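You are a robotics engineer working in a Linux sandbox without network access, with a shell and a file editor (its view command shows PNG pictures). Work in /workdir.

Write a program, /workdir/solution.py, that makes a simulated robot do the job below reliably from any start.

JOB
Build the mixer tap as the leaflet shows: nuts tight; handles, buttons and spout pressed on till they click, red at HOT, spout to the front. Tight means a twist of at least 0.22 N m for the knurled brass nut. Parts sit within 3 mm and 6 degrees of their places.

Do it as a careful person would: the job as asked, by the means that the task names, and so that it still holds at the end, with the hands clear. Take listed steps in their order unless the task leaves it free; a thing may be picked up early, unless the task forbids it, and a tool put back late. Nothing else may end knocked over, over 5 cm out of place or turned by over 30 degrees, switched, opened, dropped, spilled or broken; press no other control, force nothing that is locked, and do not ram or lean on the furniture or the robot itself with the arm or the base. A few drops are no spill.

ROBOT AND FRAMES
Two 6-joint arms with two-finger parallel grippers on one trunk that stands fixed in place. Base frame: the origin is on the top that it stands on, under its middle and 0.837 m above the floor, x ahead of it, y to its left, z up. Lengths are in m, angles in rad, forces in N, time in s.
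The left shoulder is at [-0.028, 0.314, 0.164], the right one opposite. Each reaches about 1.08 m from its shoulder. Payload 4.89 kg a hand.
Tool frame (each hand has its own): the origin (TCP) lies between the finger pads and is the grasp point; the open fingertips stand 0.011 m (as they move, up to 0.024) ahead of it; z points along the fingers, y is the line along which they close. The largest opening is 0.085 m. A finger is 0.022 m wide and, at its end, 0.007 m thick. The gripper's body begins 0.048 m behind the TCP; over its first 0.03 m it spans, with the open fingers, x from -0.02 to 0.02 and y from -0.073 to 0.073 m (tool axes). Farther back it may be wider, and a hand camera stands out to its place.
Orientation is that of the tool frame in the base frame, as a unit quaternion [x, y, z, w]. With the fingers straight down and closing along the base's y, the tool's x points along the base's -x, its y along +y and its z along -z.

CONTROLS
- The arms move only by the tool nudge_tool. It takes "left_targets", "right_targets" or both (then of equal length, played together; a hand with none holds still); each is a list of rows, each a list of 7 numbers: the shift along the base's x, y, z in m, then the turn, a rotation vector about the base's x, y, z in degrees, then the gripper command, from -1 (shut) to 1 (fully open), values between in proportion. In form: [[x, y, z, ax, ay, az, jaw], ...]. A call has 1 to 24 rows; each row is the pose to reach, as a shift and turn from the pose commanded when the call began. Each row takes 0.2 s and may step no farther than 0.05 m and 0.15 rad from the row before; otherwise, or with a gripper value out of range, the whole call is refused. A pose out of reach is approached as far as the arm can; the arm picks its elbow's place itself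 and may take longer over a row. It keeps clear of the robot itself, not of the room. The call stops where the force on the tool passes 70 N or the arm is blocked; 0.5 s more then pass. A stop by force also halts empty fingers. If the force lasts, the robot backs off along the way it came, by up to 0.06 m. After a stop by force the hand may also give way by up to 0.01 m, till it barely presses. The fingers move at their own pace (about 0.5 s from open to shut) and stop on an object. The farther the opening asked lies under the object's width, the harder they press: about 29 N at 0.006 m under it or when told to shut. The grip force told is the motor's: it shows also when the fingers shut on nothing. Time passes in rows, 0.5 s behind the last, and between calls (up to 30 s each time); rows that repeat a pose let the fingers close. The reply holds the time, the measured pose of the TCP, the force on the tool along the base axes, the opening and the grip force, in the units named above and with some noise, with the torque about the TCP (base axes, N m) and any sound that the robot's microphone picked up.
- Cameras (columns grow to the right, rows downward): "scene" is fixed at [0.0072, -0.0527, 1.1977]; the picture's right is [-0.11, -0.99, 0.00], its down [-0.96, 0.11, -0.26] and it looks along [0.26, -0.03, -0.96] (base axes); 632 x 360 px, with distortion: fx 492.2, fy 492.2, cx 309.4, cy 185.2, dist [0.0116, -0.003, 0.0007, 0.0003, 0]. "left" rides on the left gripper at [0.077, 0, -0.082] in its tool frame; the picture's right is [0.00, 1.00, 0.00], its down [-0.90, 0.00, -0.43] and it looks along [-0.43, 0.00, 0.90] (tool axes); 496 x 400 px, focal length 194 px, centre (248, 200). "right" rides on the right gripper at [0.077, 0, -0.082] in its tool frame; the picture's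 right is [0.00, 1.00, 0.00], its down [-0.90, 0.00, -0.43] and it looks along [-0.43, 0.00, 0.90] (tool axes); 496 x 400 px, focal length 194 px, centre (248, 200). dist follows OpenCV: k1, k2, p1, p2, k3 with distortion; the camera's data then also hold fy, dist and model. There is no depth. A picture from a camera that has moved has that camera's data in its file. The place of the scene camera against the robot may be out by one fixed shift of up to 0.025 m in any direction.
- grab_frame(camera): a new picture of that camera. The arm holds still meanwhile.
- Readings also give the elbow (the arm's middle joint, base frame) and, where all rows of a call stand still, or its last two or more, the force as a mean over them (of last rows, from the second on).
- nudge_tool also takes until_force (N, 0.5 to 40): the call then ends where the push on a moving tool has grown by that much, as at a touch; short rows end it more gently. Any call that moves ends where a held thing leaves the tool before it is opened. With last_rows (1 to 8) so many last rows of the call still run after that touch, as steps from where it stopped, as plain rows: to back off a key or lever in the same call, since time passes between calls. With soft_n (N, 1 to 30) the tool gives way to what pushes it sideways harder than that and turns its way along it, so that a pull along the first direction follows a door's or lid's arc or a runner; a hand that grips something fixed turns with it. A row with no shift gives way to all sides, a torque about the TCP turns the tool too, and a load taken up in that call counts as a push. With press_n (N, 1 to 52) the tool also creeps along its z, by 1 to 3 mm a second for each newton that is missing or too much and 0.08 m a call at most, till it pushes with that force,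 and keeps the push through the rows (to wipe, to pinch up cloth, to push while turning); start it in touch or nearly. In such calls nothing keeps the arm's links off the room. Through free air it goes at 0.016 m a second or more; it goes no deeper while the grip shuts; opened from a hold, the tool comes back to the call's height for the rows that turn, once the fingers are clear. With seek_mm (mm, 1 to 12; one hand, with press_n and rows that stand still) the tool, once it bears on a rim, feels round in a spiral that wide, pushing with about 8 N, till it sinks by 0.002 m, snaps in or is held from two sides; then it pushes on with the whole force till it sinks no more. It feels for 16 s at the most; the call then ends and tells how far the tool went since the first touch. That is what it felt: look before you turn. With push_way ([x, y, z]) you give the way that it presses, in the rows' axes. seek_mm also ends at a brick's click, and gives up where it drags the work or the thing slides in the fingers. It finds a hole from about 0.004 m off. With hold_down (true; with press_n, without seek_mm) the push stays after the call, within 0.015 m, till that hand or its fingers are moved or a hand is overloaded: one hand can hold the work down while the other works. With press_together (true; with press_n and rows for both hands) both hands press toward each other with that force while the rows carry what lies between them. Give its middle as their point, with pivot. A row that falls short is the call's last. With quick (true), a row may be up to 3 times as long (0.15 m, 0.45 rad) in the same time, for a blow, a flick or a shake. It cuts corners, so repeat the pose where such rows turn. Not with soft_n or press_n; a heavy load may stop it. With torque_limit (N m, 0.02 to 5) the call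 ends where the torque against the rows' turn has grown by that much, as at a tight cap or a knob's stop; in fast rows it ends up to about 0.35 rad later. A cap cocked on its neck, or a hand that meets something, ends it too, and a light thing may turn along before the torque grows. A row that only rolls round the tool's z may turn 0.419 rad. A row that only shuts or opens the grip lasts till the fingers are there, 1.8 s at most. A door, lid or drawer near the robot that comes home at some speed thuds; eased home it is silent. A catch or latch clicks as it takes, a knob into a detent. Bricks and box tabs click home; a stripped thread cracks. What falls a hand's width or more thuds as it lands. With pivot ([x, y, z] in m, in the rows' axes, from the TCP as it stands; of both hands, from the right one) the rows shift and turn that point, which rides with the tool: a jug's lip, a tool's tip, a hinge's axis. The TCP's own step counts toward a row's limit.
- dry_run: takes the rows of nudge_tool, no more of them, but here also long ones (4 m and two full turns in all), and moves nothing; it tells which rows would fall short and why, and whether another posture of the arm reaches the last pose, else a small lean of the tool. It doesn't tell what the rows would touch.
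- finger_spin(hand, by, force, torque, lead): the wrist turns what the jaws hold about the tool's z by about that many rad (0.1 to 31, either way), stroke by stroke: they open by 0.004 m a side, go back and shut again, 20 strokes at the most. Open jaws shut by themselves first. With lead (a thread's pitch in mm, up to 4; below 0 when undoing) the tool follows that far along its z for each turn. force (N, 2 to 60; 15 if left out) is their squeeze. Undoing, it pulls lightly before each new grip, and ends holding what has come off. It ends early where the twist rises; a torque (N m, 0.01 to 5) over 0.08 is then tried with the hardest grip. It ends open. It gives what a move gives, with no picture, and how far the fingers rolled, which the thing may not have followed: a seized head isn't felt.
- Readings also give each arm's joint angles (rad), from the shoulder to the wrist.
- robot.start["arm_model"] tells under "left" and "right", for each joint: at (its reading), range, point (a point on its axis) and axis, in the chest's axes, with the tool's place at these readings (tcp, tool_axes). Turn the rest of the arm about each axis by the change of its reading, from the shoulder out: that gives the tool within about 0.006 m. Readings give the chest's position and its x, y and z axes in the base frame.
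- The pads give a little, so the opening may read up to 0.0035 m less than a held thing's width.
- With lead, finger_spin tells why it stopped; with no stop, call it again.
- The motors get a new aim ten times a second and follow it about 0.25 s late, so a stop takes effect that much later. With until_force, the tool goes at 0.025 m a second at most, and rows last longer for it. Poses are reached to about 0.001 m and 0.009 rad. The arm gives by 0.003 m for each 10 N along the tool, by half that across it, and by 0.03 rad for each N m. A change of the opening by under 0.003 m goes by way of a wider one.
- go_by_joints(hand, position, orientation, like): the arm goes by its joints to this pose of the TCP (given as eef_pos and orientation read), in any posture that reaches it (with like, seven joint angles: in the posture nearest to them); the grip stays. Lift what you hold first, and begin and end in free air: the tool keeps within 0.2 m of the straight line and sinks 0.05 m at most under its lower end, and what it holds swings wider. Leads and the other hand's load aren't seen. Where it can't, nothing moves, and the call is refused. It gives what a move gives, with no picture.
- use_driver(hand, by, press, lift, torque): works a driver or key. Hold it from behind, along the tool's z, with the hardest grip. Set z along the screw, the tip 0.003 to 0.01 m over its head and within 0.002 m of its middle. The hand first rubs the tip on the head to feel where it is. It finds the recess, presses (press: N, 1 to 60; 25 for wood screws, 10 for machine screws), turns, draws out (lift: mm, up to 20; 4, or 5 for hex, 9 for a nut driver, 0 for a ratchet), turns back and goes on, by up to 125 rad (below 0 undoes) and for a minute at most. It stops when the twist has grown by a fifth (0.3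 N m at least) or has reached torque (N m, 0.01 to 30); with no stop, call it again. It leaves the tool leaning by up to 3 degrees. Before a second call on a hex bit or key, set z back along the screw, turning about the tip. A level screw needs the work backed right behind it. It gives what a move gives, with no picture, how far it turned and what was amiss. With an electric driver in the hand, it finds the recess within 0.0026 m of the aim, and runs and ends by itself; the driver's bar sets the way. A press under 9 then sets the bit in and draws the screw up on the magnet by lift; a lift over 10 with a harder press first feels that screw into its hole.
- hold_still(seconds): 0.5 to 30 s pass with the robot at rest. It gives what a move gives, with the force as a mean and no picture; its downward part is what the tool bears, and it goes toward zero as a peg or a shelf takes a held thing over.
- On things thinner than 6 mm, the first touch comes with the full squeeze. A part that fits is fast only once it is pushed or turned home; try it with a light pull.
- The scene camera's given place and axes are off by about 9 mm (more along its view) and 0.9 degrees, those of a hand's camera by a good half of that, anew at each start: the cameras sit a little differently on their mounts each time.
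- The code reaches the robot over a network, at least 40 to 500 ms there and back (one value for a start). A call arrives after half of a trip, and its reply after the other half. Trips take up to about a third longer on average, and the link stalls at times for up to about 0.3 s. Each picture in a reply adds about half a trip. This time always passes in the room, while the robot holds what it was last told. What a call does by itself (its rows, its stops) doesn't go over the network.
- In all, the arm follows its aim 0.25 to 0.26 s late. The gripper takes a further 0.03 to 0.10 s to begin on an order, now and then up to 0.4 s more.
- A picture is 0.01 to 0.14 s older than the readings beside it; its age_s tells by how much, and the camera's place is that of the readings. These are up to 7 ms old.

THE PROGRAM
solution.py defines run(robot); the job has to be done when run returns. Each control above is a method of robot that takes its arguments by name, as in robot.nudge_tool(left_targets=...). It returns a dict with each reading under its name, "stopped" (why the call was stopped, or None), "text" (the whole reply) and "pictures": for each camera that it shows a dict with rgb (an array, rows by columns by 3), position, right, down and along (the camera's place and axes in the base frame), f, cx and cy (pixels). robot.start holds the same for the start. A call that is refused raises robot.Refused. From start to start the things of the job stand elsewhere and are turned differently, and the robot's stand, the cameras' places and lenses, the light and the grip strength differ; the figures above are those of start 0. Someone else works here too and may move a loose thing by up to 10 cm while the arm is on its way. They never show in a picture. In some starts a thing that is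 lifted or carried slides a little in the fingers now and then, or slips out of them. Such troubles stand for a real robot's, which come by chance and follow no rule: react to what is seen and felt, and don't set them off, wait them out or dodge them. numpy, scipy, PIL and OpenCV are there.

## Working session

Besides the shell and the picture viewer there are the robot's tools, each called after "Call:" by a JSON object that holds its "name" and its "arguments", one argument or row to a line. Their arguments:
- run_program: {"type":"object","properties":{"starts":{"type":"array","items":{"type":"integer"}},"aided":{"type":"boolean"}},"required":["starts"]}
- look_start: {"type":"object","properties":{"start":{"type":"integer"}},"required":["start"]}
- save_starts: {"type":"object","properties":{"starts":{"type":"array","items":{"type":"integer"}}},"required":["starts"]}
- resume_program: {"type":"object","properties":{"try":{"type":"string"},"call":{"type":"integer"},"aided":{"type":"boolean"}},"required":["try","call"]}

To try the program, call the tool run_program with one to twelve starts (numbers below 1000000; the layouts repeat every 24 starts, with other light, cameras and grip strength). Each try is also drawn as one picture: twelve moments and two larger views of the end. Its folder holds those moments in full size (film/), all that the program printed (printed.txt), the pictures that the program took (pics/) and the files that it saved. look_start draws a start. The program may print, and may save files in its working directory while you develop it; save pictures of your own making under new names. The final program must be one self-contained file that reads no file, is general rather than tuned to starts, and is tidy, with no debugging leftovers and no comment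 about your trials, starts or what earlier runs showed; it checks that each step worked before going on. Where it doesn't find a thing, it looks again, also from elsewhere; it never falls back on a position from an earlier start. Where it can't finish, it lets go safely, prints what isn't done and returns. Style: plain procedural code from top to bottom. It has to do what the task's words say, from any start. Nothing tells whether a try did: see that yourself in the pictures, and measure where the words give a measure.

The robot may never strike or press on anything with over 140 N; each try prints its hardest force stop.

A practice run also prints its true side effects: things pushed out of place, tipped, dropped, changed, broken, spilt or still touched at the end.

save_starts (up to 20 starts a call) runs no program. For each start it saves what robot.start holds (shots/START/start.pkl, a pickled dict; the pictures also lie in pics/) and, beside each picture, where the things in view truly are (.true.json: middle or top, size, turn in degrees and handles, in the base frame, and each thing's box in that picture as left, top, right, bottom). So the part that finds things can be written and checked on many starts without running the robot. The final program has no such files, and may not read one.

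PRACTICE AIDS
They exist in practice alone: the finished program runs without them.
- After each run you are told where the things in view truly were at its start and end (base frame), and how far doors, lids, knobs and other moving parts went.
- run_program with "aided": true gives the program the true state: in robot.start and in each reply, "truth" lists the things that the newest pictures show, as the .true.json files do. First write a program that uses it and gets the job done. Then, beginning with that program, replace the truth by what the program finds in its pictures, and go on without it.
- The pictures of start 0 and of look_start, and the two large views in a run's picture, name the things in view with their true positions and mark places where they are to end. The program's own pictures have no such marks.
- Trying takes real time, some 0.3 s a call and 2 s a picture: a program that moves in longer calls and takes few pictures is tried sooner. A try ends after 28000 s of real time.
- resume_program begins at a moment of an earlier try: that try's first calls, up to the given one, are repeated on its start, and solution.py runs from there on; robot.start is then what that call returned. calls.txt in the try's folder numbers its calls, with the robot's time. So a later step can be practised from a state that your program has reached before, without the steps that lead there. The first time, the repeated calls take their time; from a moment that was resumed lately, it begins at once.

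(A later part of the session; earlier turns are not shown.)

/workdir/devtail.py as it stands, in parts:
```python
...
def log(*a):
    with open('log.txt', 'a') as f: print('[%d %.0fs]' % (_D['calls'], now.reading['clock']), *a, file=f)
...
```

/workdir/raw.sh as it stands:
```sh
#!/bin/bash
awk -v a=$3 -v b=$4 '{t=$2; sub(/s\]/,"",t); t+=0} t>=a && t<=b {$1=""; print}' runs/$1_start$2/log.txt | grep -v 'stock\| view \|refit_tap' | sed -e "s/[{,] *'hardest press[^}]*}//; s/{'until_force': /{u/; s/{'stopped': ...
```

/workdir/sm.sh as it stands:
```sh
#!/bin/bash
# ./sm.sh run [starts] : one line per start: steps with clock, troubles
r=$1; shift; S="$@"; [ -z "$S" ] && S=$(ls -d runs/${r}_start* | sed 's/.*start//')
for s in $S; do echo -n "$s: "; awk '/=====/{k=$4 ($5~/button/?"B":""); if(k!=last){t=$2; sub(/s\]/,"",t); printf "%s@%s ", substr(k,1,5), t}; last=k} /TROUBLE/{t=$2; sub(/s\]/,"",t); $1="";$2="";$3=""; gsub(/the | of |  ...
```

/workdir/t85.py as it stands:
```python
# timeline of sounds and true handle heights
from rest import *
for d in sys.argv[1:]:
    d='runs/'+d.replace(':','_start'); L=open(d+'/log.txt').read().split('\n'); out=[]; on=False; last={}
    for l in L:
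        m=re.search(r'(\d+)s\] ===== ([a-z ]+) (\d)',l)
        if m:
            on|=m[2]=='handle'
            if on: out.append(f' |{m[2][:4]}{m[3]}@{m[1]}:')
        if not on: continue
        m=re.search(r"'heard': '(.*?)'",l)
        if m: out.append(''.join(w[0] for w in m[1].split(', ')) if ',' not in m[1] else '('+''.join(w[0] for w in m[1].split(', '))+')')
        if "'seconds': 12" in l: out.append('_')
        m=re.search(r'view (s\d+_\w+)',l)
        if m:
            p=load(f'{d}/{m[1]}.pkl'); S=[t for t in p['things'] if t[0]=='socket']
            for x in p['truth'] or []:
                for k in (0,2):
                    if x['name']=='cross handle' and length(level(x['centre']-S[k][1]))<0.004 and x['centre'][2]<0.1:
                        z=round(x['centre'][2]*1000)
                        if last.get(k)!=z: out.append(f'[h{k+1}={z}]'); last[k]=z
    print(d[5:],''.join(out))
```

Call:
{"name": "run_program", "arguments": {
  "starts": [721,725,726,727,728,729,730,732,733,734,736,737],
  "aided": true
}}

```text
start 721: the program ran to its end; ended at 1551 s after 893 calls; force stops 0; side effects: none; picture: runs/040_start721/film.png
truly, at the start (base frame, m): mixer body middle [0.341, -0.046, 0.029], turned -104.0 degrees; orange seal middle [0.198, -0.285, 0.022], turned -90.0 degrees; orange seal middle [0.198, -0.345, 0.022], turned -90.0 degrees; orange seal middle [0.198, -0.405, 0.022], turned -90.0 degrees; valve cartridge middle [0.329, -0.212, 0.026], turned 28.0 degrees; bell cover middle [0.452, -0.318, 0.017], turned -64.0 degrees; valve cartridge middle [0.203, -0.169, 0.026], turned 86.0 degrees; bell cover middle [0.487, -0.507, 0.017], turned -51.0 degrees; riser pipe middle [0.393, -0.38, 0.061], turned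 -90.0 degrees; coil spring middle [0.113, -0.303, 0.012], turned 90.0 degrees; black collar middle [0.14, -0.584, 0.005], turned 176.0 degrees; knurled brass nut middle [0.141, -0.205, 0.007], turned -156.0 degrees; knurled brass nut middle [0.253, -0.313, 0.017], turned 8.0 degrees; knurled brass nut middle [0.457, -0.215, 0.007], turned 18.0 degrees; cross handle middle [0.328, -0.441, 0.025], turned -90.0 degrees; cross handle middle [0.328, -0.52, 0.025], turned -90.0 degrees
truly, at the end (base frame, m): mixer body middle [0.34, -0.046, 0.029], turned -105.0 degrees; bell cover middle [0.36, 0.027, 0.065], turned -50.0 degrees; bell cover middle [0.319, -0.12, 0.063], turned 25.0 degrees; riser pipe middle [0.339, -0.046, 0.1], turned -77.0 degrees; coil spring middle [0.34, -0.045, 0.094], turned 32.0 degrees; black collar middle [0.339, -0.046, 0.129], turned -62.0 degrees; knurled brass nut middle [0.34, -0.046, 0.056], turned -145.0 degrees; cross handle middle [0.32, -0.12, 0.096], turned -15.0 degrees; red button middle [0.359, 0.027, 0.112], turned 15.0 degrees; cross handle middle [0.359, 0.027, 0.097], turned -15.0 degrees; blue button middle [0.32, -0.12, 0.111], turned 30.0 degrees; swan neck middle [0.29, -0.034, 0.197], turned -105.0 degrees; tap nozzle middle [0.491, 0.318, 0.211], turned to -0.0 degrees (shut 0.0, open 28.0); checked cloth middle [0.212, 0.213, 0.01]; tap hose middle [0.595, 0.311, 0.346], turned to -0.0 degrees (shut 0.0, open 22.0); tap lever middle [0.609, 0.306, 0.123], turned to 0.0 degrees (shut 0.0, open 90.0)
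truly, parts that move: tap nozzle turns from 0 (shut) to 28 (open) degrees: -0 at the start, -0 to -0 on the way, -0 at the end; tap hose turns from 0 (shut) to 22 (open) degrees: -0 at the start, -0 to -0 on the way, -0 at the end; tap lever turns from 0 (shut) to 90 (open) degrees: 0 at the start, 0 to 0 on the way, 0 at the end
The tap is built.

start 725: the program ran to its end; ended at 1737 s after 1003 calls; force stops 0; side effects: none; picture: runs/040_start725/film.png
truly, at the start (base frame, m): mixer body middle [0.337, -0.049, 0.028], turned -89.0 degrees; orange seal middle [0.247, -0.235, 0.022], turned -90.0 degrees; orange seal middle [0.247, -0.295, 0.022], turned -90.0 degrees; orange seal middle [0.247, -0.355, 0.022], turned -90.0 degrees; valve cartridge middle [0.499, -0.162, 0.026], turned 76.0 degrees; bell cover middle [0.463, -0.014, 0.017], turned 46.0 degrees; valve cartridge middle [0.344, -0.178, 0.016], turned 8.0 degrees; bell cover middle [0.24, -0.021, 0.017], turned -6.0 degrees; riser pipe middle [0.442, -0.33, 0.061], turned -90.0 degrees; coil spring middle [0.193, -0.46, 0.03], turned 63.0 degrees; black collar middle [0.186, -0.258, 0.005], turned -80.0 degrees; knurled brass nut middle [0.224, -0.101, 0.007], turned 156.0 degrees; knurled brass nut middle [0.506, -0.33, 0.007], turned -54.0 degrees; knurled brass nut middle [0.556, -0.463, 0.007], turned -118.0 degrees; cross handle middle [0.359, -0.376, 0.025], turned 107.0 degrees; red button middle [0.247, -0.415, 0.024], turned -90.0 degrees
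truly, at the end (base frame, m): mixer body middle [0.336, -0.049, 0.028], turned -89.0 degrees; bell cover middle [0.335, 0.028, 0.063], turned 61.0 degrees; bell cover middle [0.336, -0.125, 0.063], turned -21.0 degrees; coil spring middle [0.336, -0.05, 0.093], turned 93.0 degrees; black collar middle [0.335, -0.049, 0.128], turned -51.0 degrees; knurled brass nut middle [0.336, -0.049, 0.056], turned -20.0 degrees; cross handle middle [0.335, 0.027, 0.096], turned -179.0 degrees; red button middle [0.335, 0.027, 0.11], turned -60.0 degrees; cross handle middle [0.337, -0.125, 0.096], turned 1.0 degrees; blue button middle [0.337, -0.125, 0.11], turned -75.0 degrees; swan neck middle [0.285, -0.05, 0.196], turned -88.0 degrees; checked cloth middle [0.262, 0.263, 0.01]; tap nozzle middle [0.541, 0.368, 0.211], turned to -0.0 degrees (shut 0.0, open 28.0); tap lever middle [0.659, 0.355, 0.123], turned to 0.0 degrees (shut 0.0, open 90.0); tap spout middle [0.699, 0.354, 0.238], turned to -0.0 degrees (shut 0.0, open 60.0)
truly, parts that move: tap nozzle turns from 0 (shut) to 28 (open) degrees: -0 at the start, -0 to -0 on the way, -0 at the end; tap lever turns from 0 (shut) to 90 (open) degrees: 0 at the start, 0 to 0 on the way, 0 at the end; tap spout turns from 0 (shut) to 60 (open) degrees: -0 at the start, -0 to -0 on the way, -0 at the end
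The tap is built.

start 726: the program ran to its end; ended at 2151 s after 1048 calls; force stops 0; side effects: none; picture: runs/040_start726/film.png
truly, at the start (base frame, m): mixer body middle [0.224, -0.008, 0.028], turned 112.0 degrees; orange seal middle [0.247, -0.235, 0.022], turned -90.0 degrees; orange seal middle [0.247, -0.295, 0.022], turned -90.0 degrees; orange seal middle [0.247, -0.355, 0.022], turned -90.0 degrees; valve cartridge middle [0.306, -0.39, 0.036], turned -73.0 degrees; bell cover middle [0.193, -0.473, 0.022], turned 179.0 degrees; valve cartridge middle [0.515, -0.167, 0.026], turned 125.0 degrees; bell cover middle [0.494, -0.517, 0.017], turned -87.0 degrees; riser pipe middle [0.442, -0.33, 0.061], turned -90.0 degrees; coil spring middle [0.498, -0.405, 0.03], turned 139.0 degrees; black collar middle [0.316, -0.531, 0.005], turned -74.0 degrees; knurled brass nut middle [0.19, -0.316, 0.007], turned 123.0 degrees; knurled brass nut middle [0.422, -0.063, 0.007], turned -27.0 degrees; knurled brass nut middle [0.448, -0.14, 0.007], turned -100.0 degrees; cross handle middle [0.377, -0.391, 0.025], turned -90.0 degrees; red button middle [0.247, -0.415, 0.024], turned -90.0 degrees
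truly, at the end (base frame, m): mixer body middle [0.223, -0.008, 0.028], turned 112.0 degrees; bell cover middle [0.196, 0.063, 0.063], turned -154.0 degrees; bell cover middle [0.252, -0.078, 0.063], turned -12.0 degrees; riser pipe middle [0.224, -0.008, 0.099], turned -90.0 degrees; coil spring middle [0.224, -0.006, 0.093], turned -172.0 degrees; black collar middle [0.223, -0.008, 0.128], turned 31.0 degrees; knurled brass nut middle [0.223, -0.008, 0.056], turned 120.0 degrees; cross handle middle [0.252, -0.078, 0.096], turned -68.0 degrees; red button middle [0.252, -0.078, 0.11], turned -45.0 degrees; cross handle middle [0.195, 0.063, 0.096], turned 22.0 degrees; blue button middle [0.195, 0.063, 0.11], turned -59.0 degrees; swan neck middle [0.442, -0.434, 0.072], turned 0.0 degrees; blue parts board middle [0.345, -0.355, 0.022], turned -90.0 degrees; checked cloth middle [0.262, 0.263, 0.01]; tap nozzle middle [0.541, 0.368, 0.211], turned to -0.0 degrees (shut 0.0, open 28.0); mixer tap leaflet middle [0.645, -0.115, 0.133], turned -90.0 degrees
truly, parts that move: tap nozzle turns from 0 (shut) to 28 (open) degrees: -0 at the start, -0 to -0 on the way, -0 at the end
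CRASH

start 727: the program ran to its end; ended at 2154 s after 1211 calls; force stops 0; side effects: none; picture: runs/040_start727/film.png
truly, at the start (base frame, m): mixer body middle [0.423, -0.061, 0.028], turned -59.0 degrees; orange seal middle [0.247, -0.235, 0.022], turned -90.0 degrees; orange seal middle [0.247, -0.295, 0.022], turned -90.0 degrees; orange seal middle [0.247, -0.355, 0.022], turned -90.0 degrees; valve cartridge middle [0.274, -0.002, 0.026], turned -45.0 degrees; bell cover middle [0.377, -0.24, 0.027], turned -90.0 degrees; valve cartridge middle [0.509, -0.305, 0.026], turned 50.0 degrees; bell cover middle [0.513, -0.491, 0.017], turned -128.0 degrees; riser pipe middle [0.442, -0.33, 0.061], turned -90.0 degrees; coil spring middle [0.192, -0.3, 0.03], turned 8.0 degrees; black collar middle [0.19, -0.393, 0.005], turned -54.0 degrees; knurled brass nut middle [0.215, -0.124, 0.007], turned -103.0 degrees; knurled brass nut middle [0.495, -0.372, 0.007], turned -127.0 degrees; knurled brass nut middle [0.211, -0.528, 0.007], turned -39.0 degrees; cross handle middle [0.387, -0.399, 0.025], turned 174.0 degrees; red button middle [0.247, -0.415, 0.024], turned -90.0 degrees
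truly, at the end (base frame, m): mixer body middle [0.422, -0.06, 0.028], turned -59.0 degrees; bell cover middle [0.383, 0.006, 0.063], turned -75.0 degrees; bell cover middle [0.461, -0.124, 0.063], turned -83.0 degrees; riser pipe middle [0.421, -0.06, 0.099], turned -75.0 degrees; black collar middle [0.19, -0.393, 0.005], turned -54.0 degrees; knurled brass nut middle [0.422, -0.06, 0.056], turned 6.0 degrees; cross handle middle [0.382, 0.005, 0.096], turned -149.0 degrees; red button middle [0.247, -0.415, 0.024], turned -90.0 degrees; cross handle middle [0.39, -0.492, 0.025], turned 169.0 degrees; blue button middle [0.247, -0.475, 0.024], turned -90.0 degrees; swan neck middle [0.442, -0.434, 0.072], turned 0.0 degrees; blue parts board middle [0.345, -0.355, 0.022], turned -90.0 degrees; checked cloth middle [0.262, 0.263, 0.01]; tap nozzle middle [0.541, 0.368, 0.211], turned to -0.0 degrees (shut 0.0, open 28.0); sink plug middle [0.105, -0.625, 0.014], turned -90.0 degrees; cleaner spray bottle middle [0.11, -0.735, 0.084], turned -20.0 degrees
truly, parts that move: tap nozzle turns from 0 (shut) to 28 (open) degrees: -0 at the start, -0 to -0 on the way, -0 at the end
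CRASH

start 728: the program ran to its end; ended at 1665 s after 940 calls; force stops 0; side effects: none; picture: runs/040_start728/film.png
truly, at the start (base frame, m): mixer body middle [0.288, 0.097, 0.028], turned -34.0 degrees; orange seal middle [0.247, -0.185, 0.022], turned -90.0 degrees; orange seal middle [0.247, -0.245, 0.022], turned -90.0 degrees; orange seal middle [0.247, -0.305, 0.022], turned -90.0 degrees; valve cartridge middle [0.532, -0.393, 0.009], turned 51.0 degrees; bell cover middle [0.19, -0.349, 0.017], turned 70.0 degrees; valve cartridge middle [0.517, -0.28, 0.026], turned -146.0 degrees; bell cover middle [0.193, -0.146, 0.017], turned -111.0 degrees; riser pipe middle [0.442, -0.28, 0.061], turned -90.0 degrees; coil spring middle [0.447, -0.49, 0.03], turned -159.0 degrees; black collar middle [0.312, -0.367, 0.015], turned -90.0 degrees; knurled brass nut middle [0.289, -0.156, 0.017], turned 88.0 degrees; knurled brass nut middle [0.365, -0.159, 0.017], turned -154.0 degrees; knurled brass nut middle [0.468, 0.07, 0.007], turned -39.0 degrees; cross handle middle [0.377, -0.341, 0.025], turned -90.0 degrees; red button middle [0.247, -0.365, 0.024], turned -90.0 degrees
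truly, at the end (base frame, m): mixer body middle [0.288, 0.096, 0.028], turned -34.0 degrees; bell cover middle [0.35, 0.053, 0.063], turned 101.0 degrees; bell cover middle [0.225, 0.139, 0.063], turned -96.0 degrees; coil spring middle [0.287, 0.096, 0.093], turned -68.0 degrees; black collar middle [0.287, 0.095, 0.128], turned -61.0 degrees; knurled brass nut middle [0.288, 0.096, 0.056], turned -43.0 degrees; cross handle middle [0.225, 0.138, 0.096], turned -35.0 degrees; red button middle [0.225, 0.138, 0.11], turned -60.0 degrees; cross handle middle [0.351, 0.053, 0.096], turned -34.0 degrees; blue button middle [0.351, 0.053, 0.11], turned -60.0 degrees; swan neck middle [0.259, 0.053, 0.196], turned -34.0 degrees; checked cloth middle [0.262, 0.313, 0.01]; tap nozzle middle [0.541, 0.418, 0.211], turned to -0.0 degrees (shut 0.0, open 28.0); tap hose middle [0.645, 0.411, 0.346], turned to -0.0 degrees (shut 0.0, open 22.0); tap lever middle [0.659, 0.405, 0.123], turned to 0.0 degrees (shut 0.0, open 90.0); tap spout middle [0.699, 0.404, 0.238], turned to -0.0 degrees (shut 0.0, open 60.0)
truly, parts that move: tap nozzle turns from 0 (shut) to 28 (open) degrees: -0 at the start, -0 to -0 on the way, -0 at the end; tap hose turns from 0 (shut) to 22 (open) degrees: -0 at the start, -0 to -0 on the way, -0 at the end; tap lever turns from 0 (shut) to 90 (open) degrees: 0 at the start, 0 to 0 on the way, 0 at the end; tap spout turns from 0 (shut) to 60 (open) degrees: -0 at the start, -0 to -0 on the way, -0 at the end
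The tap is built.

start 729: the program ran to its end; ended at 1854 s after 1039 calls; force stops 0; side effects: none; picture: runs/040_start729/film.png
truly, at the start (base frame, m): mixer body middle [0.315, 0.0, 0.028], turned -4.0 degrees; orange seal middle [0.247, -0.235, 0.022], turned -90.0 degrees; orange seal middle [0.247, -0.295, 0.022], turned -90.0 degrees; orange seal middle [0.247, -0.355, 0.022], turned -90.0 degrees; valve cartridge middle [0.472, -0.175, 0.026], turned 114.0 degrees; bell cover middle [0.352, -0.213, 0.027], turned -134.0 degrees; valve cartridge middle [0.481, -0.117, 0.026], turned 12.0 degrees; bell cover middle [0.502, -0.335, 0.017], turned 145.0 degrees; riser pipe middle [0.442, -0.33, 0.061], turned -90.0 degrees; coil spring middle [0.187, -0.48, 0.03], turned 17.0 degrees; black collar middle [0.592, -0.389, 0.005], turned -137.0 degrees; knurled brass nut middle [0.232, -0.138, 0.007], turned 57.0 degrees; knurled brass nut middle [0.188, -0.243, 0.007], turned 48.0 degrees; knurled brass nut middle [0.19, -0.403, 0.007], turned 174.0 degrees; cross handle middle [0.377, -0.391, 0.025], turned -90.0 degrees; red button middle [0.247, -0.415, 0.024], turned -90.0 degrees
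truly, at the end (base frame, m): mixer body middle [0.314, 0.001, 0.028], turned -4.0 degrees; bell cover middle [0.239, 0.007, 0.063], turned -134.0 degrees; bell cover middle [0.389, -0.004, 0.063], turned -137.0 degrees; riser pipe middle [0.314, 0.001, 0.099], turned -75.0 degrees; coil spring middle [0.314, 0.001, 0.093], turned 79.0 degrees; black collar middle [0.314, 0.001, 0.128], turned -76.0 degrees; knurled brass nut middle [0.314, 0.001, 0.056], turned 100.0 degrees; cross handle middle [0.39, -0.004, 0.096], turned -4.0 degrees; red button middle [0.238, 0.006, 0.11], turned -45.0 degrees; cross handle middle [0.238, 0.006, 0.096], turned -4.0 degrees; blue button middle [0.39, -0.004, 0.11], turned -90.0 degrees; swan neck middle [0.31, -0.05, 0.196], turned -4.0 degrees; checked cloth middle [0.262, 0.263, 0.01]; tap nozzle middle [0.541, 0.368, 0.211], turned to -0.0 degrees (shut 0.0, open 28.0); tap hose middle [0.645, 0.361, 0.346], turned to -0.0 degrees (shut 0.0, open 22.0); tap lever middle [0.659, 0.355, 0.123], turned to 0.0 degrees (shut 0.0, open 90.0)
truly, parts that move: tap nozzle turns from 0 (shut) to 28 (open) degrees: -0 at the start, -0 to -0 on the way, -0 at the end; tap hose turns from 0 (shut) to 22 (open) degrees: -0 at the start, -0 to -0 on the way, -0 at the end; tap lever turns from 0 (shut) to 90 (open) degrees: 0 at the start, 0 to 0 on the way, 0 at the end
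The tap is built.

start 730: the program ran to its end; ended at 1671 s after 886 calls; force stops 0; side effects: none; picture: runs/040_start730/film.png
truly, at the start (base frame, m): mixer body middle [0.329, 0.029, 0.028], turned -178.0 degrees; orange seal middle [0.247, -0.355, 0.022], turned -90.0 degrees; valve cartridge middle [0.502, -0.386, 0.026], turned -10.0 degrees; bell cover middle [0.506, -0.224, 0.017], turned -12.0 degrees; valve cartridge middle [0.185, -0.322, 0.026], turned 139.0 degrees; bell cover middle [0.32, -0.074, 0.017], turned -88.0 degrees; riser pipe middle [0.442, -0.33, 0.061], turned -90.0 degrees; coil spring middle [0.199, -0.224, 0.03], turned -165.0 degrees; black collar middle [0.486, -0.307, 0.01], turned 9.0 degrees; knurled brass nut middle [0.191, -0.505, 0.007], turned 44.0 degrees; knurled brass nut middle [0.467, -0.15, 0.007], turned -101.0 degrees; knurled brass nut middle [0.209, -0.135, 0.007], turned -102.0 degrees; cross handle middle [0.377, -0.391, 0.025], turned -90.0 degrees; red button middle [0.247, -0.415, 0.024], turned -90.0 degrees; cross handle middle [0.377, -0.47, 0.025], turned -90.0 degrees; blue button middle [0.247, -0.475, 0.024], turned -90.0 degrees
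truly, at the end (base frame, m): mixer body middle [0.328, 0.028, 0.028], turned -178.0 degrees; bell cover middle [0.252, 0.024, 0.063], turned 33.0 degrees; bell cover middle [0.404, 0.032, 0.063], turned -73.0 degrees; coil spring middle [0.329, 0.028, 0.093], turned -137.0 degrees; black collar middle [0.328, 0.029, 0.128], turned 25.0 degrees; knurled brass nut middle [0.328, 0.028, 0.056], turned 131.0 degrees; cross handle middle [0.253, 0.025, 0.096], turned 3.0 degrees; red button middle [0.404, 0.031, 0.11], turned -60.0 degrees; cross handle middle [0.404, 0.031, 0.096], turned 3.0 degrees; blue button middle [0.253, 0.025, 0.11], turned -75.0 degrees; swan neck middle [0.326, 0.079, 0.196], turned -177.0 degrees; checked cloth middle [0.262, 0.263, 0.01]; tap nozzle middle [0.541, 0.368, 0.211], turned to -0.0 degrees (shut 0.0, open 28.0); tap hose middle [0.645, 0.361, 0.346], turned to -0.0 degrees (shut 0.0, open 22.0); tap lever middle [0.659, 0.355, 0.123], turned to 0.0 degrees (shut 0.0, open 90.0); tap spout middle [0.699, 0.354, 0.238], turned to -0.0 degrees (shut 0.0, open 60.0)
truly, parts that move: tap nozzle turns from 0 (shut) to 28 (open) degrees: -0 at the start, -0 to -0 on the way, -0 at the end; top counter drawer slides from 0 (shut) to 380 (open) mm: 0 at the start, 0 to 0 on the way, 0 at the end; tap hose turns from 0 (shut) to 22 (open) degrees: -0 at the start, -0 to -0 on the way, -0 at the end; tap lever turns from 0 (shut) to 90 (open) degrees: 0 at the start, 0 to 0 on the way, 0 at the end; tap spout turns from 0 (shut) to 60 (open) degrees: -0 at the start, -0 to -0 on the way, -0 at the end
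The tap is built.

start 732: the program ran to its end; ended at 2152 s after 1365 calls; force stops 0; side effects: none; picture: runs/040_start732/film.png
truly, at the start (base frame, m): mixer body middle [0.257, -0.015, 0.028], turned -30.0 degrees; orange seal middle [0.247, -0.235, 0.022], turned -90.0 degrees; orange seal middle [0.247, -0.295, 0.022], turned -90.0 degrees; orange seal middle [0.247, -0.355, 0.022], turned -90.0 degrees; valve cartridge middle [0.201, -0.249, 0.026], turned -84.0 degrees; bell cover middle [0.481, -0.129, 0.017], turned -45.0 degrees; valve cartridge middle [0.256, -0.528, 0.026], turned -151.0 degrees; bell cover middle [0.336, -0.164, 0.017], turned -172.0 degrees; riser pipe middle [0.442, -0.33, 0.061], turned -90.0 degrees; coil spring middle [0.513, -0.256, 0.012], turned -90.0 degrees; black collar middle [0.197, -0.333, 0.005], turned 68.0 degrees; knurled brass nut middle [0.44, -0.021, 0.007], turned 51.0 degrees; knurled brass nut middle [0.53, -0.458, 0.007], turned 29.0 degrees; knurled brass nut middle [0.202, -0.387, 0.013], turned -175.0 degrees; cross handle middle [0.377, -0.391, 0.025], turned -90.0 degrees; red button middle [0.247, -0.415, 0.024], turned -90.0 degrees
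truly, at the end (base frame, m): mixer body middle [0.256, -0.015, 0.028], turned -31.0 degrees; valve cartridge middle [0.321, -0.054, 0.074], turned -72.0 degrees; bell cover middle [0.191, 0.025, 0.063], turned -60.0 degrees; bell cover middle [0.321, -0.054, 0.063], turned -141.0 degrees; riser pipe middle [0.256, -0.015, 0.099], turned -91.0 degrees; coil spring middle [0.513, -0.256, 0.012], turned -90.0 degrees; black collar middle [0.197, -0.333, 0.005], turned 68.0 degrees; knurled brass nut middle [0.256, -0.015, 0.056], turned -164.0 degrees; cross handle middle [0.191, 0.024, 0.095], turned -121.0 degrees; red button middle [0.247, -0.415, 0.024], turned -90.0 degrees; cross handle middle [0.321, -0.054, 0.096], turned -31.0 degrees; blue button middle [0.247, -0.475, 0.024], turned -90.0 degrees; swan neck middle [0.442, -0.434, 0.072], turned 0.0 degrees; checked cloth middle [0.262, 0.263, 0.01]; tap nozzle middle [0.541, 0.368, 0.211], turned to -0.0 degrees (shut 0.0, open 28.0); tap hose middle [0.645, 0.361, 0.346], turned to -0.0 degrees (shut 0.0, open 22.0)
truly, parts that move: tap nozzle turns from 0 (shut) to 28 (open) degrees: -0 at the start, -0 to -0 on the way, -0 at the end; tap hose turns from 0 (shut) to 22 (open) degrees: -0 at the start, -0 to -0 on the way, -0 at the end
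CRASH

start 733: the program ran to its end; ended at 1620 s after 973 calls; force stops 0; side effects: none; picture: runs/040_start733/film.png
truly, at the start (base frame, m): mixer body middle [0.281, -0.027, 0.028], turned 34.0 degrees; orange seal middle [0.253, -0.237, 0.022], turned -95.0 degrees; orange seal middle [0.243, -0.357, 0.022], turned -95.0 degrees; valve cartridge middle [0.526, -0.372, 0.009], turned -97.0 degrees; bell cover middle [0.495, -0.113, 0.017], turned -108.0 degrees; valve cartridge middle [0.381, -0.28, 0.036], turned -115.0 degrees; bell cover middle [0.491, -0.421, 0.017], turned -92.0 degrees; riser pipe middle [0.44, -0.347, 0.061], turned -95.0 degrees; coil spring middle [0.348, -0.219, 0.04], turned 165.0 degrees; black collar middle [0.301, -0.457, 0.015], turned 103.0 degrees; knurled brass nut middle [0.188, -0.341, 0.007], turned -54.0 degrees; knurled brass nut middle [0.298, -0.331, 0.017], turned 42.0 degrees; knurled brass nut middle [0.209, -0.259, 0.014], turned -10.0 degrees; cross handle middle [0.37, -0.403, 0.025], turned -95.0 degrees; red button middle [0.238, -0.416, 0.024], turned -95.0 degrees; cross handle middle [0.364, -0.482, 0.025], turned -95.0 degrees
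truly, at the end (base frame, m): mixer body middle [0.28, -0.026, 0.028], turned 34.0 degrees; bell cover middle [0.217, -0.069, 0.063], turned -138.0 degrees; bell cover middle [0.342, 0.017, 0.063], turned -32.0 degrees; coil spring middle [0.28, -0.026, 0.093], turned -179.0 degrees; black collar middle [0.28, -0.026, 0.128], turned 119.0 degrees; knurled brass nut middle [0.28, -0.026, 0.056], turned 6.0 degrees; cross handle middle [0.217, -0.069, 0.096], turned -56.0 degrees; red button middle [0.217, -0.069, 0.11], turned -95.0 degrees; cross handle middle [0.343, 0.017, 0.096], turned -56.0 degrees; blue button middle [0.343, 0.017, 0.11], turned -65.0 degrees; swan neck middle [0.309, -0.068, 0.196], turned 34.0 degrees; checked cloth middle [0.262, 0.263, 0.01]; tap nozzle middle [0.541, 0.368, 0.211], turned to -0.0 degrees (shut 0.0, open 28.0); tap hose middle [0.645, 0.361, 0.346], turned to -0.0 degrees (shut 0.0, open 22.0); tap lever middle [0.659, 0.355, 0.123], turned to 0.0 degrees (shut 0.0, open 90.0); tap spout middle [0.699, 0.354, 0.238], turned to -0.0 degrees (shut 0.0, open 60.0)
truly, parts that move: tap nozzle turns from 0 (shut) to 28 (open) degrees: -0 at the start, -0 to -0 on the way, -0 at the end; top counter drawer slides from 0 (shut) to 380 (open) mm: 0 at the start, 0 to 0 on the way, 0 at the end; tap lever turns from 0 (shut) to 90 (open) degrees: 0 at the start, 0 to 0 on the way, 0 at the end; tap hose turns from 0 (shut) to 22 (open) degrees: -0 at the start, -0 to -0 on the way, -0 at the end; tap spout turns from 0 (shut) to 60 (open) degrees: -0 at the start, -0 to -0 on the way, -0 at the end
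The tap is built.

start 734: the program ran to its end; ended at 1866 s after 1184 calls; force stops 0; side effects: none; picture: runs/040_start734/film.png
truly, at the start (base frame, m): mixer body middle [0.327, -0.119, 0.028], turned -94.0 degrees; orange seal middle [0.247, -0.335, 0.022], turned -90.0 degrees; orange seal middle [0.247, -0.395, 0.022], turned -90.0 degrees; orange seal middle [0.247, -0.455, 0.022], turned -90.0 degrees; valve cartridge middle [0.489, -0.258, 0.026], turned -90.0 degrees; bell cover middle [0.333, -0.296, 0.024], turned 171.0 degrees; valve cartridge middle [0.487, -0.548, 0.027], turned -134.0 degrees; bell cover middle [0.445, -0.145, 0.017], turned 120.0 degrees; riser pipe middle [0.442, -0.43, 0.061], turned -90.0 degrees; coil spring middle [0.319, -0.636, 0.03], turned 132.0 degrees; black collar middle [0.23, -0.268, 0.005], turned 162.0 degrees; knurled brass nut middle [0.511, -0.362, 0.007], turned 23.0 degrees; knurled brass nut middle [0.518, -0.487, 0.007], turned -53.0 degrees; knurled brass nut middle [0.186, -0.529, 0.007], turned 119.0 degrees; cross handle middle [0.377, -0.491, 0.025], turned -90.0 degrees; red button middle [0.247, -0.515, 0.024], turned -90.0 degrees
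truly, at the end (base frame, m): mixer body middle [0.326, -0.119, 0.028], turned -94.0 degrees; bell cover middle [0.321, -0.195, 0.063], turned -177.0 degrees; bell cover middle [0.331, -0.043, 0.063], turned 135.0 degrees; riser pipe middle [0.326, -0.119, 0.099], turned -45.0 degrees; coil spring middle [0.326, -0.12, 0.093], turned -123.0 degrees; black collar middle [0.327, -0.12, 0.128], turned 176.0 degrees; knurled brass nut middle [0.326, -0.119, 0.056], turned -137.0 degrees; cross handle middle [0.331, -0.044, 0.096], turned -4.0 degrees; red button middle [0.331, -0.044, 0.11], turned -45.0 degrees; cross handle middle [0.321, -0.195, 0.096], turned -4.0 degrees; blue button middle [0.321, -0.195, 0.11], turned -15.0 degrees; swan neck middle [0.275, -0.116, 0.196], turned -93.0 degrees; tap nozzle middle [0.541, 0.268, 0.211], turned to -0.0 degrees (shut 0.0, open 28.0); checked cloth middle [0.262, 0.163, 0.01]; tap hose middle [0.645, 0.261, 0.346], turned to -0.0 degrees (shut 0.0, open 22.0); tap lever middle [0.659, 0.255, 0.123], turned to 0.0 degrees (shut 0.0, open 90.0)
truly, parts that move: tap nozzle turns from 0 (shut) to 28 (open) degrees: -0 at the start, -0 to -0 on the way, -0 at the end; tap hose turns from 0 (shut) to 22 (open) degrees: -0 at the start, -0 to -0 on the way, -0 at the end; tap lever turns from 0 (shut) to 90 (open) degrees: 0 at the start, 0 to 0 on the way, 0 at the end
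The tap is built.

start 736: the program ran to its end; ended at 1940 s after 1120 calls; force stops 0; side effects: none; picture: runs/040_start736/film.png
truly, at the start (base frame, m): mixer body middle [0.212, -0.005, 0.028], turned -171.0 degrees; orange seal middle [0.247, -0.235, 0.022], turned -90.0 degrees; orange seal middle [0.247, -0.295, 0.022], turned -90.0 degrees; orange seal middle [0.247, -0.355, 0.022], turned -90.0 degrees; valve cartridge middle [0.418, -0.103, 0.026], turned -41.0 degrees; bell cover middle [0.484, -0.005, 0.017], turned 58.0 degrees; valve cartridge middle [0.437, -0.173, 0.026], turned 34.0 degrees; bell cover middle [0.507, -0.461, 0.017], turned 110.0 degrees; riser pipe middle [0.442, -0.33, 0.061], turned -90.0 degrees; coil spring middle [0.184, -0.488, 0.012], turned 95.0 degrees; black collar middle [0.189, -0.277, 0.005], turned -134.0 degrees; knurled brass nut middle [0.239, -0.164, 0.007], turned 25.0 degrees; knurled brass nut middle [0.493, -0.314, 0.007], turned -38.0 degrees; knurled brass nut middle [0.384, -0.156, 0.007], turned 88.0 degrees; cross handle middle [0.377, -0.391, 0.025], turned -90.0 degrees; red button middle [0.247, -0.415, 0.024], turned -90.0 degrees
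truly, at the end (base frame, m): mixer body middle [0.211, -0.003, 0.028], turned -171.0 degrees; bell cover middle [0.286, 0.008, 0.063], turned 58.0 degrees; bell cover middle [0.135, -0.015, 0.063], turned 78.0 degrees; coil spring middle [0.21, -0.002, 0.093], turned -130.0 degrees; black collar middle [0.21, -0.004, 0.128], turned -120.0 degrees; knurled brass nut middle [0.211, -0.003, 0.056], turned -16.0 degrees; cross handle middle [0.286, 0.009, 0.096], turned 8.0 degrees; red button middle [0.286, 0.009, 0.11], turned -59.0 degrees; cross handle middle [0.135, -0.015, 0.096], turned 99.0 degrees; blue button middle [0.135, -0.015, 0.11], turned -81.0 degrees; swan neck middle [0.202, 0.048, 0.196], turned -171.0 degrees; checked cloth middle [0.262, 0.263, 0.01]; tap nozzle middle [0.541, 0.368, 0.211], turned to -0.0 degrees (shut 0.0, open 28.0); tap hose middle [0.645, 0.361, 0.346], turned to -0.0 degrees (shut 0.0, open 22.0); tap lever middle [0.659, 0.355, 0.123], turned to 0.0 degrees (shut 0.0, open 90.0); tap spout middle [0.699, 0.354, 0.238], turned to -0.0 degrees (shut 0.0, open 60.0)
truly, parts that move: tap nozzle turns from 0 (shut) to 28 (open) degrees: -0 at the start, -0 to -0 on the way, -0 at the end; tap hose turns from 0 (shut) to 22 (open) degrees: -0 at the start, -0 to -0 on the way, -0 at the end; tap lever turns from 0 (shut) to 90 (open) degrees: 0 at the start, 0 to 0 on the way, 0 at the end; tap spout turns from 0 (shut) to 60 (open) degrees: -0 at the start, -0 to -0 on the way, -0 at the end
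The tap is built.

start 737: the program ran to its end; ended at 1751 s after 1050 calls; force stops 0; side effects: none; picture: runs/040_start737/film.png
truly, at the start (base frame, m): mixer body middle [0.396, -0.096, 0.029], turned -101.0 degrees; orange seal middle [0.248, -0.455, 0.022], turned -90.0 degrees; valve cartridge middle [0.313, -0.438, 0.036], turned 27.0 degrees; bell cover middle [0.501, -0.367, 0.017], turned -76.0 degrees; valve cartridge middle [0.216, -0.286, 0.026], turned -141.0 degrees; bell cover middle [0.51, -0.531, 0.017], turned 161.0 degrees; riser pipe middle [0.443, -0.43, 0.061], turned -90.0 degrees; coil spring middle [0.352, -0.372, 0.04], turned -114.0 degrees; black collar middle [0.292, -0.507, 0.015], turned 171.0 degrees; knurled brass nut middle [0.478, -0.275, 0.007], turned -119.0 degrees; knurled brass nut middle [0.23, -0.221, 0.007], turned -49.0 degrees; knurled brass nut middle [0.197, -0.566, 0.007], turned -175.0 degrees; cross handle middle [0.378, -0.491, 0.025], turned -90.0 degrees; red button middle [0.248, -0.515, 0.024], turned -90.0 degrees; cross handle middle [0.378, -0.57, 0.025], turned -90.0 degrees; blue button middle [0.248, -0.575, 0.024], turned -90.0 degrees
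truly, at the end (base frame, m): mixer body middle [0.395, -0.097, 0.029], turned -102.0 degrees; bell cover middle [0.41, -0.023, 0.065], turned -31.0 degrees; bell cover middle [0.38, -0.171, 0.063], turned -154.0 degrees; coil spring middle [0.394, -0.098, 0.094], turned -67.0 degrees; black collar middle [0.395, -0.097, 0.129], turned -113.0 degrees; knurled brass nut middle [0.395, -0.097, 0.056], turned -103.0 degrees; cross handle middle [0.411, -0.023, 0.097], turned -12.0 degrees; red button middle [0.411, -0.023, 0.112], turned 15.0 degrees; cross handle middle [0.379, -0.172, 0.096], turned -12.0 degrees; blue button middle [0.379, -0.172, 0.111], turned -14.0 degrees; swan neck middle [0.345, -0.088, 0.197], turned -102.0 degrees; tap nozzle middle [0.541, 0.268, 0.211], turned to -0.0 degrees (shut 0.0, open 28.0); checked cloth middle [0.262, 0.163, 0.01]; tap hose middle [0.645, 0.261, 0.346], turned to -0.0 degrees (shut 0.0, open 22.0); tap lever middle [0.659, 0.256, 0.123], turned to 0.0 degrees (shut 0.0, open 90.0); tap spout middle [0.699, 0.254, 0.238], turned to -0.0 degrees (shut 0.0, open 60.0)
truly, parts that move: tap nozzle turns from 0 (shut) to 28 (open) degrees: -0 at the start, -0 to -0 on the way, -0 at the end; tap hose turns from 0 (shut) to 22 (open) degrees: -0 at the start, -0 to -0 on the way, -0 at the end; tap lever turns from 0 (shut) to 90 (open) degrees: 0 at the start, 0 to 0 on the way, 0 at the end; tap spout turns from 0 (shut) to 60 (open) degrees: -0 at the start, -0 to -0 on the way, -0 at the end; top counter drawer slides from 0 (shut) to 380 (open) mm: 0 at the start, 0 to 0 on the way, 0 at the end; cleaner spray trigger turns from 0 (shut) to 22 (open) degrees: -0 at the start, -0 to -0 on the way, -0 at the end
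The tap is built.
```

```bash
cd /workdir; cat > t93.py <<'E'
import glob,re,sys
rows=[]
for d in sorted(glob.glob(f'runs/{sys.argv[1]}_start*')):
    L=open(d+'/log.txt').read()
    ecc={int(m[1]):(m[2],m[3],float(m[4])) for m in re.finditer(r'ECC (\d) (\w+) (\[.*?\]) (\S+)',L)}
    pops={1:0,2:0,3:0}; seen=set(); tries={1:0,2:0,3:0}
    for m in re.finditer(r'===== (handle|spout) (\d)(.*?)(?======|\Z)',L,re.S):
        pops[int(m[2])]+=len(re.findall(r"pop",m[3])); 
        if 'snap' in m[3]: seen.add(int(m[2]))
    for s,(c,v,e) in ecc.items(): rows.append((s==2,e,d[-3:],s,c,v,pops[s] if s in seen else '-'))
for r in sorted(rows): print(*r[1:])
E
python3 t93.py 040; ./sm.sh 040 | sed 's/seal@[0-9]* //; s/riser@[0-9]* //; s/\(tight@[0-9]* \|nut@[0-9]* \)//g' | cut -c1-700
```

```text
0.04 732 3 True [0.02 0.03] 4
0.09 729 3 True [ 0.08 -0.05] 0
0.18 733 3 True [-0.18 -0.02] 0
0.19 727 1 True [ 0.11 -0.16] 0
0.21 728 1 True [0.15 0.16] 0
0.23 725 3 False [ 0.   -0.23] 0
0.25 736 3 True [0.17 0.19] 0
0.26 736 1 True [ 0.26 -0.05] 0
0.28 730 1 True [ 0.07 -0.27] 0
0.31 730 3 True [0.28 0.13] 0
0.32 729 1 True [-0.31  0.06] 0
0.39 737 3 True [0.1  0.37] 0
0.45 726 3 False [-0.42  0.14] 0
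0.5 726 1 True [-0.47  0.15] 0
0.51 721 1 False [0.47 0.19] 0
0.54 725 1 True [ 0.3  -0.44] 0
0.55 732 1 True [0.54 0.09] 3
0.56 721 3 True [-0.09 -0.56] 0
0.6 728 3 True [0.15 0.57] 0
0.61 737 1 True [ 0.12 -0.6 ] 0
0.63 733 1 False [ 0.58 -0.23] 0
0.67 734 3 False [-0.51  0.43] 32
0.77 727 3 False [0.69 0.33] -
0.8 734 1 False [-0.51 -0.62] 16
0.09 737 2 False [-0.07  0.06] 0
0.13 733 2 True [0.07 0.1 ] 0
0.19 732 2 True [0.09 0.17] -
0.3 734 2 False [-0.29  0.05] 0
0.35 721 2 True [0.35 0.02] 0
0.39 727 2 True [ 0.22 -0.32] -
0.41 736 2 True [-0.28  0.31] 0
0.47 725 2 True [0.43 0.18] 0
0.58 726 2 False [0.22 0.54] -
0.65 729 2 False [0.63 0.15] 0
0.88 730 2 False [0.88 0.12] 0
0.94 728 2 True [ 0.5  -0.79] 0
721: SV cartr@237 cover@986 handl@1096 redB@1193 blueB@1240 sprin@1282 sd colla@1406 spout@1463 END 1551s]
725: SV cartr@221 sd <333 fingers did not get cartr> sd <716 fingers did not get nut> SV cover@1275 handl@1370 redB@1462 blueB@1521 sprin@1564 colla@1621 spout@1669 END 1737s]
726: SV cartr@398 perch? cover@1253 perch? SV <1464 cover not where it was> SV <1549 right arm does not get th> sd handl@1725 redB@1842 blueB@1905 sprin@1952 <2032 spring met no seat> colla@2074 spout@2133 END _run(robot);    if now.reading['clock'] > _LIMIT: raise SystemError('tim SystemError: time is up 
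727: SV cartr@203 cover@941 handl@1071 <1222 handle does not go down t> <1348 handle does not go down t> <1471 handle does not go down t> sd <1588 fingers did not get handl> <1667 fingers did not get handl> <1744 fingers did not get handl> <1824 fingers did not get handl> <1904 fingers did not get handl> <1982 fingers did not get handl> <2058 fingers did not get handl> <2136 fingers did not get handl> END _run(robot);    if now.reading['clock'] > _LIMIT: raise SystemError('tim SystemError: time is up 
728: SV cartr@216 sd sd cover@1107 handl@1232 redB@1339 blueB@1398 sprin@1446 colla@1522 spout@1592 END 1665s]
729: SV <207 a part slipped out finger> cartr@271 <406 a part slipped out finger> <903 nut lies other way up> sd sd cover@1240 <1296 cover not where it was> <1327 cover not where it was> handl@1401 redB@1514 <1528 right arm held up on its > blueB@1578 sprin@1623 colla@1712 spout@1794 END 1854s]
730: SV cartr@243 cover@1117 handl@1226 redB@1327 blueB@1388 sprin@1435 colla@1501 sd spout@1610 END 1670s]
732: SV cartr@210 <456 cartridge does not go dow> <607 cartridge does not go dow> <749 cartridge does not go dow> sd <946 cartridge does not go dow> sd cover@1866 handl@1967 END _run(robot);    if now.reading['clock'] > _LIMIT: raise SystemError('tim SystemError: time is up 
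733: SV cartr@201 sd <327 fingers did not get cartr> sd sd cover@1165 handl@1280 redB@1364 blueB@1420 sprin@1460 colla@1507 spout@1548 END 1620s]
734: SV cartr@196 cover@903 sd handl@1049 redB@1454 blueB@1495 sprin@1684 colla@1747 spout@1800 END 1866s]
736: SV cartr@220 <578 a part slipped out finger> cover@1115 handl@1255 <1329 fingers did not get handl> <1374 a part has slid in finger> sd redB@1456 blueB@1518 sprin@1560 sd colla@1693 <1816 collar does not go down t> spout@1883 END 1940s]
737: SV cartr@209 cover@1036 <1045 cover not where it was> sd <1209 cover not where it was> SV handl@1384 redB@1481 blueB@1520 sprin@1561 colla@1617 spout@1666 END 1751s]
```

```bash
cd /workdir; python3 t85.py 040:732 040:734; for s in 732 728 734; do grep -h "FEEL" runs/040_start$s/log.txt | cut -d' ' -f3-; done; ./raw.sh 040 728 0 2400 120 | awk '/centre_stem/{p=1} p' | head -40
```

```text
040_start732  |hand1@1967:spspsps[h1=96] |hand3@2034:ps[h1=95][h3=96]spspsp
040_start734  |hand1@1049:spspspspspspspspspspspspspspspsps[h1=96] |hand3@1193:sp(sp)[h1=95][h3=96]pspspspspss(pp)spspsps[h1=96][h3=95]spspspspspspspspspspspspspspspspspspspsps[h3=96] |red 1@1454:s |blue3@1495:(ps)[h3=95]spspspspspspspspspspspspspspspspspspspspspsps[h3=96] |spri2@1684: |coll2@1747: |spou2@1800:s
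FEEL 1 0 nut [ 1.02 -2.56  1.    5.83] stem [ 1.6  -3.58  1.5   6.6 ]
FEEL 1 90 nut [-0.17 -9.29 -0.2  -0.51] stem [-0.07 -4.55 -0.1   4.61]
FEEL 3 0 nut [-0.26 -4.25 -0.37  1.93] stem [-0.23 -4.01 -0.37 -0.89]
FEEL 3 90 nut [-1.   -4.13 -1.09  2.69] stem [-0.99 -3.87 -1.03  5.46]
FEEL 2 0 nut [-0.14 -5.11 -0.19  1.64] stem [-0.07 -6.19 -0.07  0.8 ]
FEEL 2 80 nut [ 0.06 -7.9  -0.08  0.36] stem [ 0.18 -2.75  0.13  5.1 ]
FEEL 1 0 nut [-0.07 -3.09 -0.11  2.52] stem [ 0.1  -2.36  0.01  2.49]
FEEL 1 90 nut [ 0.33 -4.52  0.35 -0.77] stem [ 0.51 -2.96  0.47  7.17]
FEEL 3 0 nut [ 0.19 -1.78  0.09  4.42] stem [ 0.29 -2.74  0.29  2.71]
FEEL 3 90 nut [ 0.46 -4.38  0.4   2.48] stem [ 1.04 -4.5   0.97  3.6 ]
FEEL 2 0 nut [ 0.13 -2.5   0.04  3.8 ] stem [ 0.6  -3.41  0.57  3.2 ]
FEEL 2 90 nut [-0.02 -3.82 -0.02  0.33] stem [-0.79 -2.85 -0.84  4.05]
FEEL 1 0 nut [ 0.38 -2.81  0.3   3.03] stem [-0.19 -3.37 -0.14  3.01]
FEEL 1 90 nut [ 0.75 -3.2   0.74  3.57] stem [ 0.18 -2.73  0.07  3.52]
FEEL 3 0 nut [ 0.47 -2.31  0.47  3.5 ] stem [-0.04 -3.07 -0.04  3.44]
FEEL 3 90 nut [ 0.61 -3.58  0.47  4.25] stem [ 1.01 -3.    0.92  3.37]
FEEL 2 0 nut [-0.04 -3.43 -0.02  5.41] stem [-0.35 -3.46 -0.3   4.55]
FEEL 2 90 nut [-0.13 -2.38 -0.09  4.3 ] stem [-0.02 -2.77 -0.11  4.01]
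554s] centre_stem
556s] R 2 [224.9 138.8 76.4] F [-2.0 -1.4 0.4] w 0.0349 T 0.02
556s] R 1 [224.9 138.8 76.4] F [-2.9 -1.2 1.0] w 0.0349 T 0.02
558s] R 2 [225.5 139.6 76.4] F [-0.4 -0.1 1.0] w 0.0439 T 0.02
559s] R 2 [224.9 138.6 92.6] F [0.2 0.1 0.2] w 0.0439 T -0.01
560s] R 2 [224.9 138.6 92.6] F [-0.3 0.0 0.8] w 0.0178 T -0.01
562s] R 2 [224.9 138.6 92.6] F [0.3 -0.7 0.2] w 0.0443 T 0.02
562s] R 2 [225.4 139.4 76.2] F [-1.2 0.3 0.4] w 0.0443 T 0.01
562s] centred
566s] R 12 [225.4 138.9 75.8] F [0.0 0.2 -0.8] w 0.0443 T -0.02
566s] centre_stem
567s] R 2 [225.1 139.4 76.2] F [-2.0 3.4 -0.6] w 0.0348 T 0.02
568s] R 1 [225.1 139.4 76.2] F [-0.6 1.1 0.4] w 0.0348 T 0.05
569s] R 2 [225.1 139.4 76.2] F [-0.6 -0.1 -0.5] w 0.0439 T -0.01
570s] R 2 [224.9 139.9 91.4] F [0.0 0.3 0.1] w 0.0439 T -0.02
571s] R 2 [224.9 139.9 91.3] F [0.4 0.1 0.0] w 0.0439 T 0.00
572s] R 2 [225.8 139.7 91.6] F [-0.9 -0.4 1.0] w 0.0439 T -0.03
573s] R 2 [225.8 139.8 91.7] F [-0.1 0.2 0.7] w 0.0179 T -0.02
575s] R 2 [225.8 139.8 91.7] F [-0.2 0.1 0.1] w 0.0443 T -0.05
576s] R 2 [226.3 139. 75.6] F [0.3 0.3 0.1] w 0.0443 T 0.03
576s] centred
580s] R 17 {'torque_limit': 0.15} [224.6 137.8 75.6] F [1.2 1.0 0.0] w 0.0347 T 0.04
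583s] R 11 {'quick': True} [224. 137.3 76.6] F [0.5 1.4 -1.2] w 0.0441 T 0.04
587s] R 17 {'torque_limit': 0.15} [224.7 140.3 76.4] F [-2.2 2.6 2.6] w 0.0346 T 0.04
591s] R 11 {'quick': True} [225.6 138.9 75.8] F [0.4 -0.4 0.3] w 0.0441 T -0.01
595s] R 17 {'torque_limit': 0.15} [224.7 138.2 75.8] F [-2.1 -4.0 4.4] w 0.0346 T 0.02
598s] R 11 {'quick': True} [224.7 139.3 74.7] F [-0.2 1.0 -0.3] w 0.044 T 0.01
603s] R 17 {'torque_limit': 0.15} [224.9 138.6 74.5] F [1.8 -0.3 1.2] w 0.035 T -0.06
606s] R 11 {'quick': True} [224.7 138.6 74.3] F [0.7 0.7 0.3] w 0.044 T -0.03
607s] R 17 {'torque_limit': 0.15} [224.5 138.7 74.4] F [-0.5 -0.7 0.9] w 0.0348 T -0.13 {'stopped': 'stopped in row 4 (r
609s] R 3 {'quick': True} [224.8 138.7 74.3] F [0.3 -0.3 -0.6] w 0.0439 T 0.00
610s] R 2 [224.6 138.8 74.5] F [0.3 0.2 0.6] w 0.0356 T -0.04
611s] R 3 [224.6 138.8 74.5] F [-2.6 2.4 0.7] w 0.0356 T 0.20
611s] twist 0.20
612s] R 3 [224.6 138.8 74.4] F [-0.2 -0.4 0.8] w 0.0356 T 0.05
612s] twist 0.05
614s] R 3 [224.9 138.9 74.5] F [-1.2 3.8 0.1] w 0.0347 T 0.16
614s] twist 0.16
615s] R 3 [225.2 138.9 74.5] F [-1.3 2.5 0.3] w 0.0347 T 0.26
615s] twist 0.26
```

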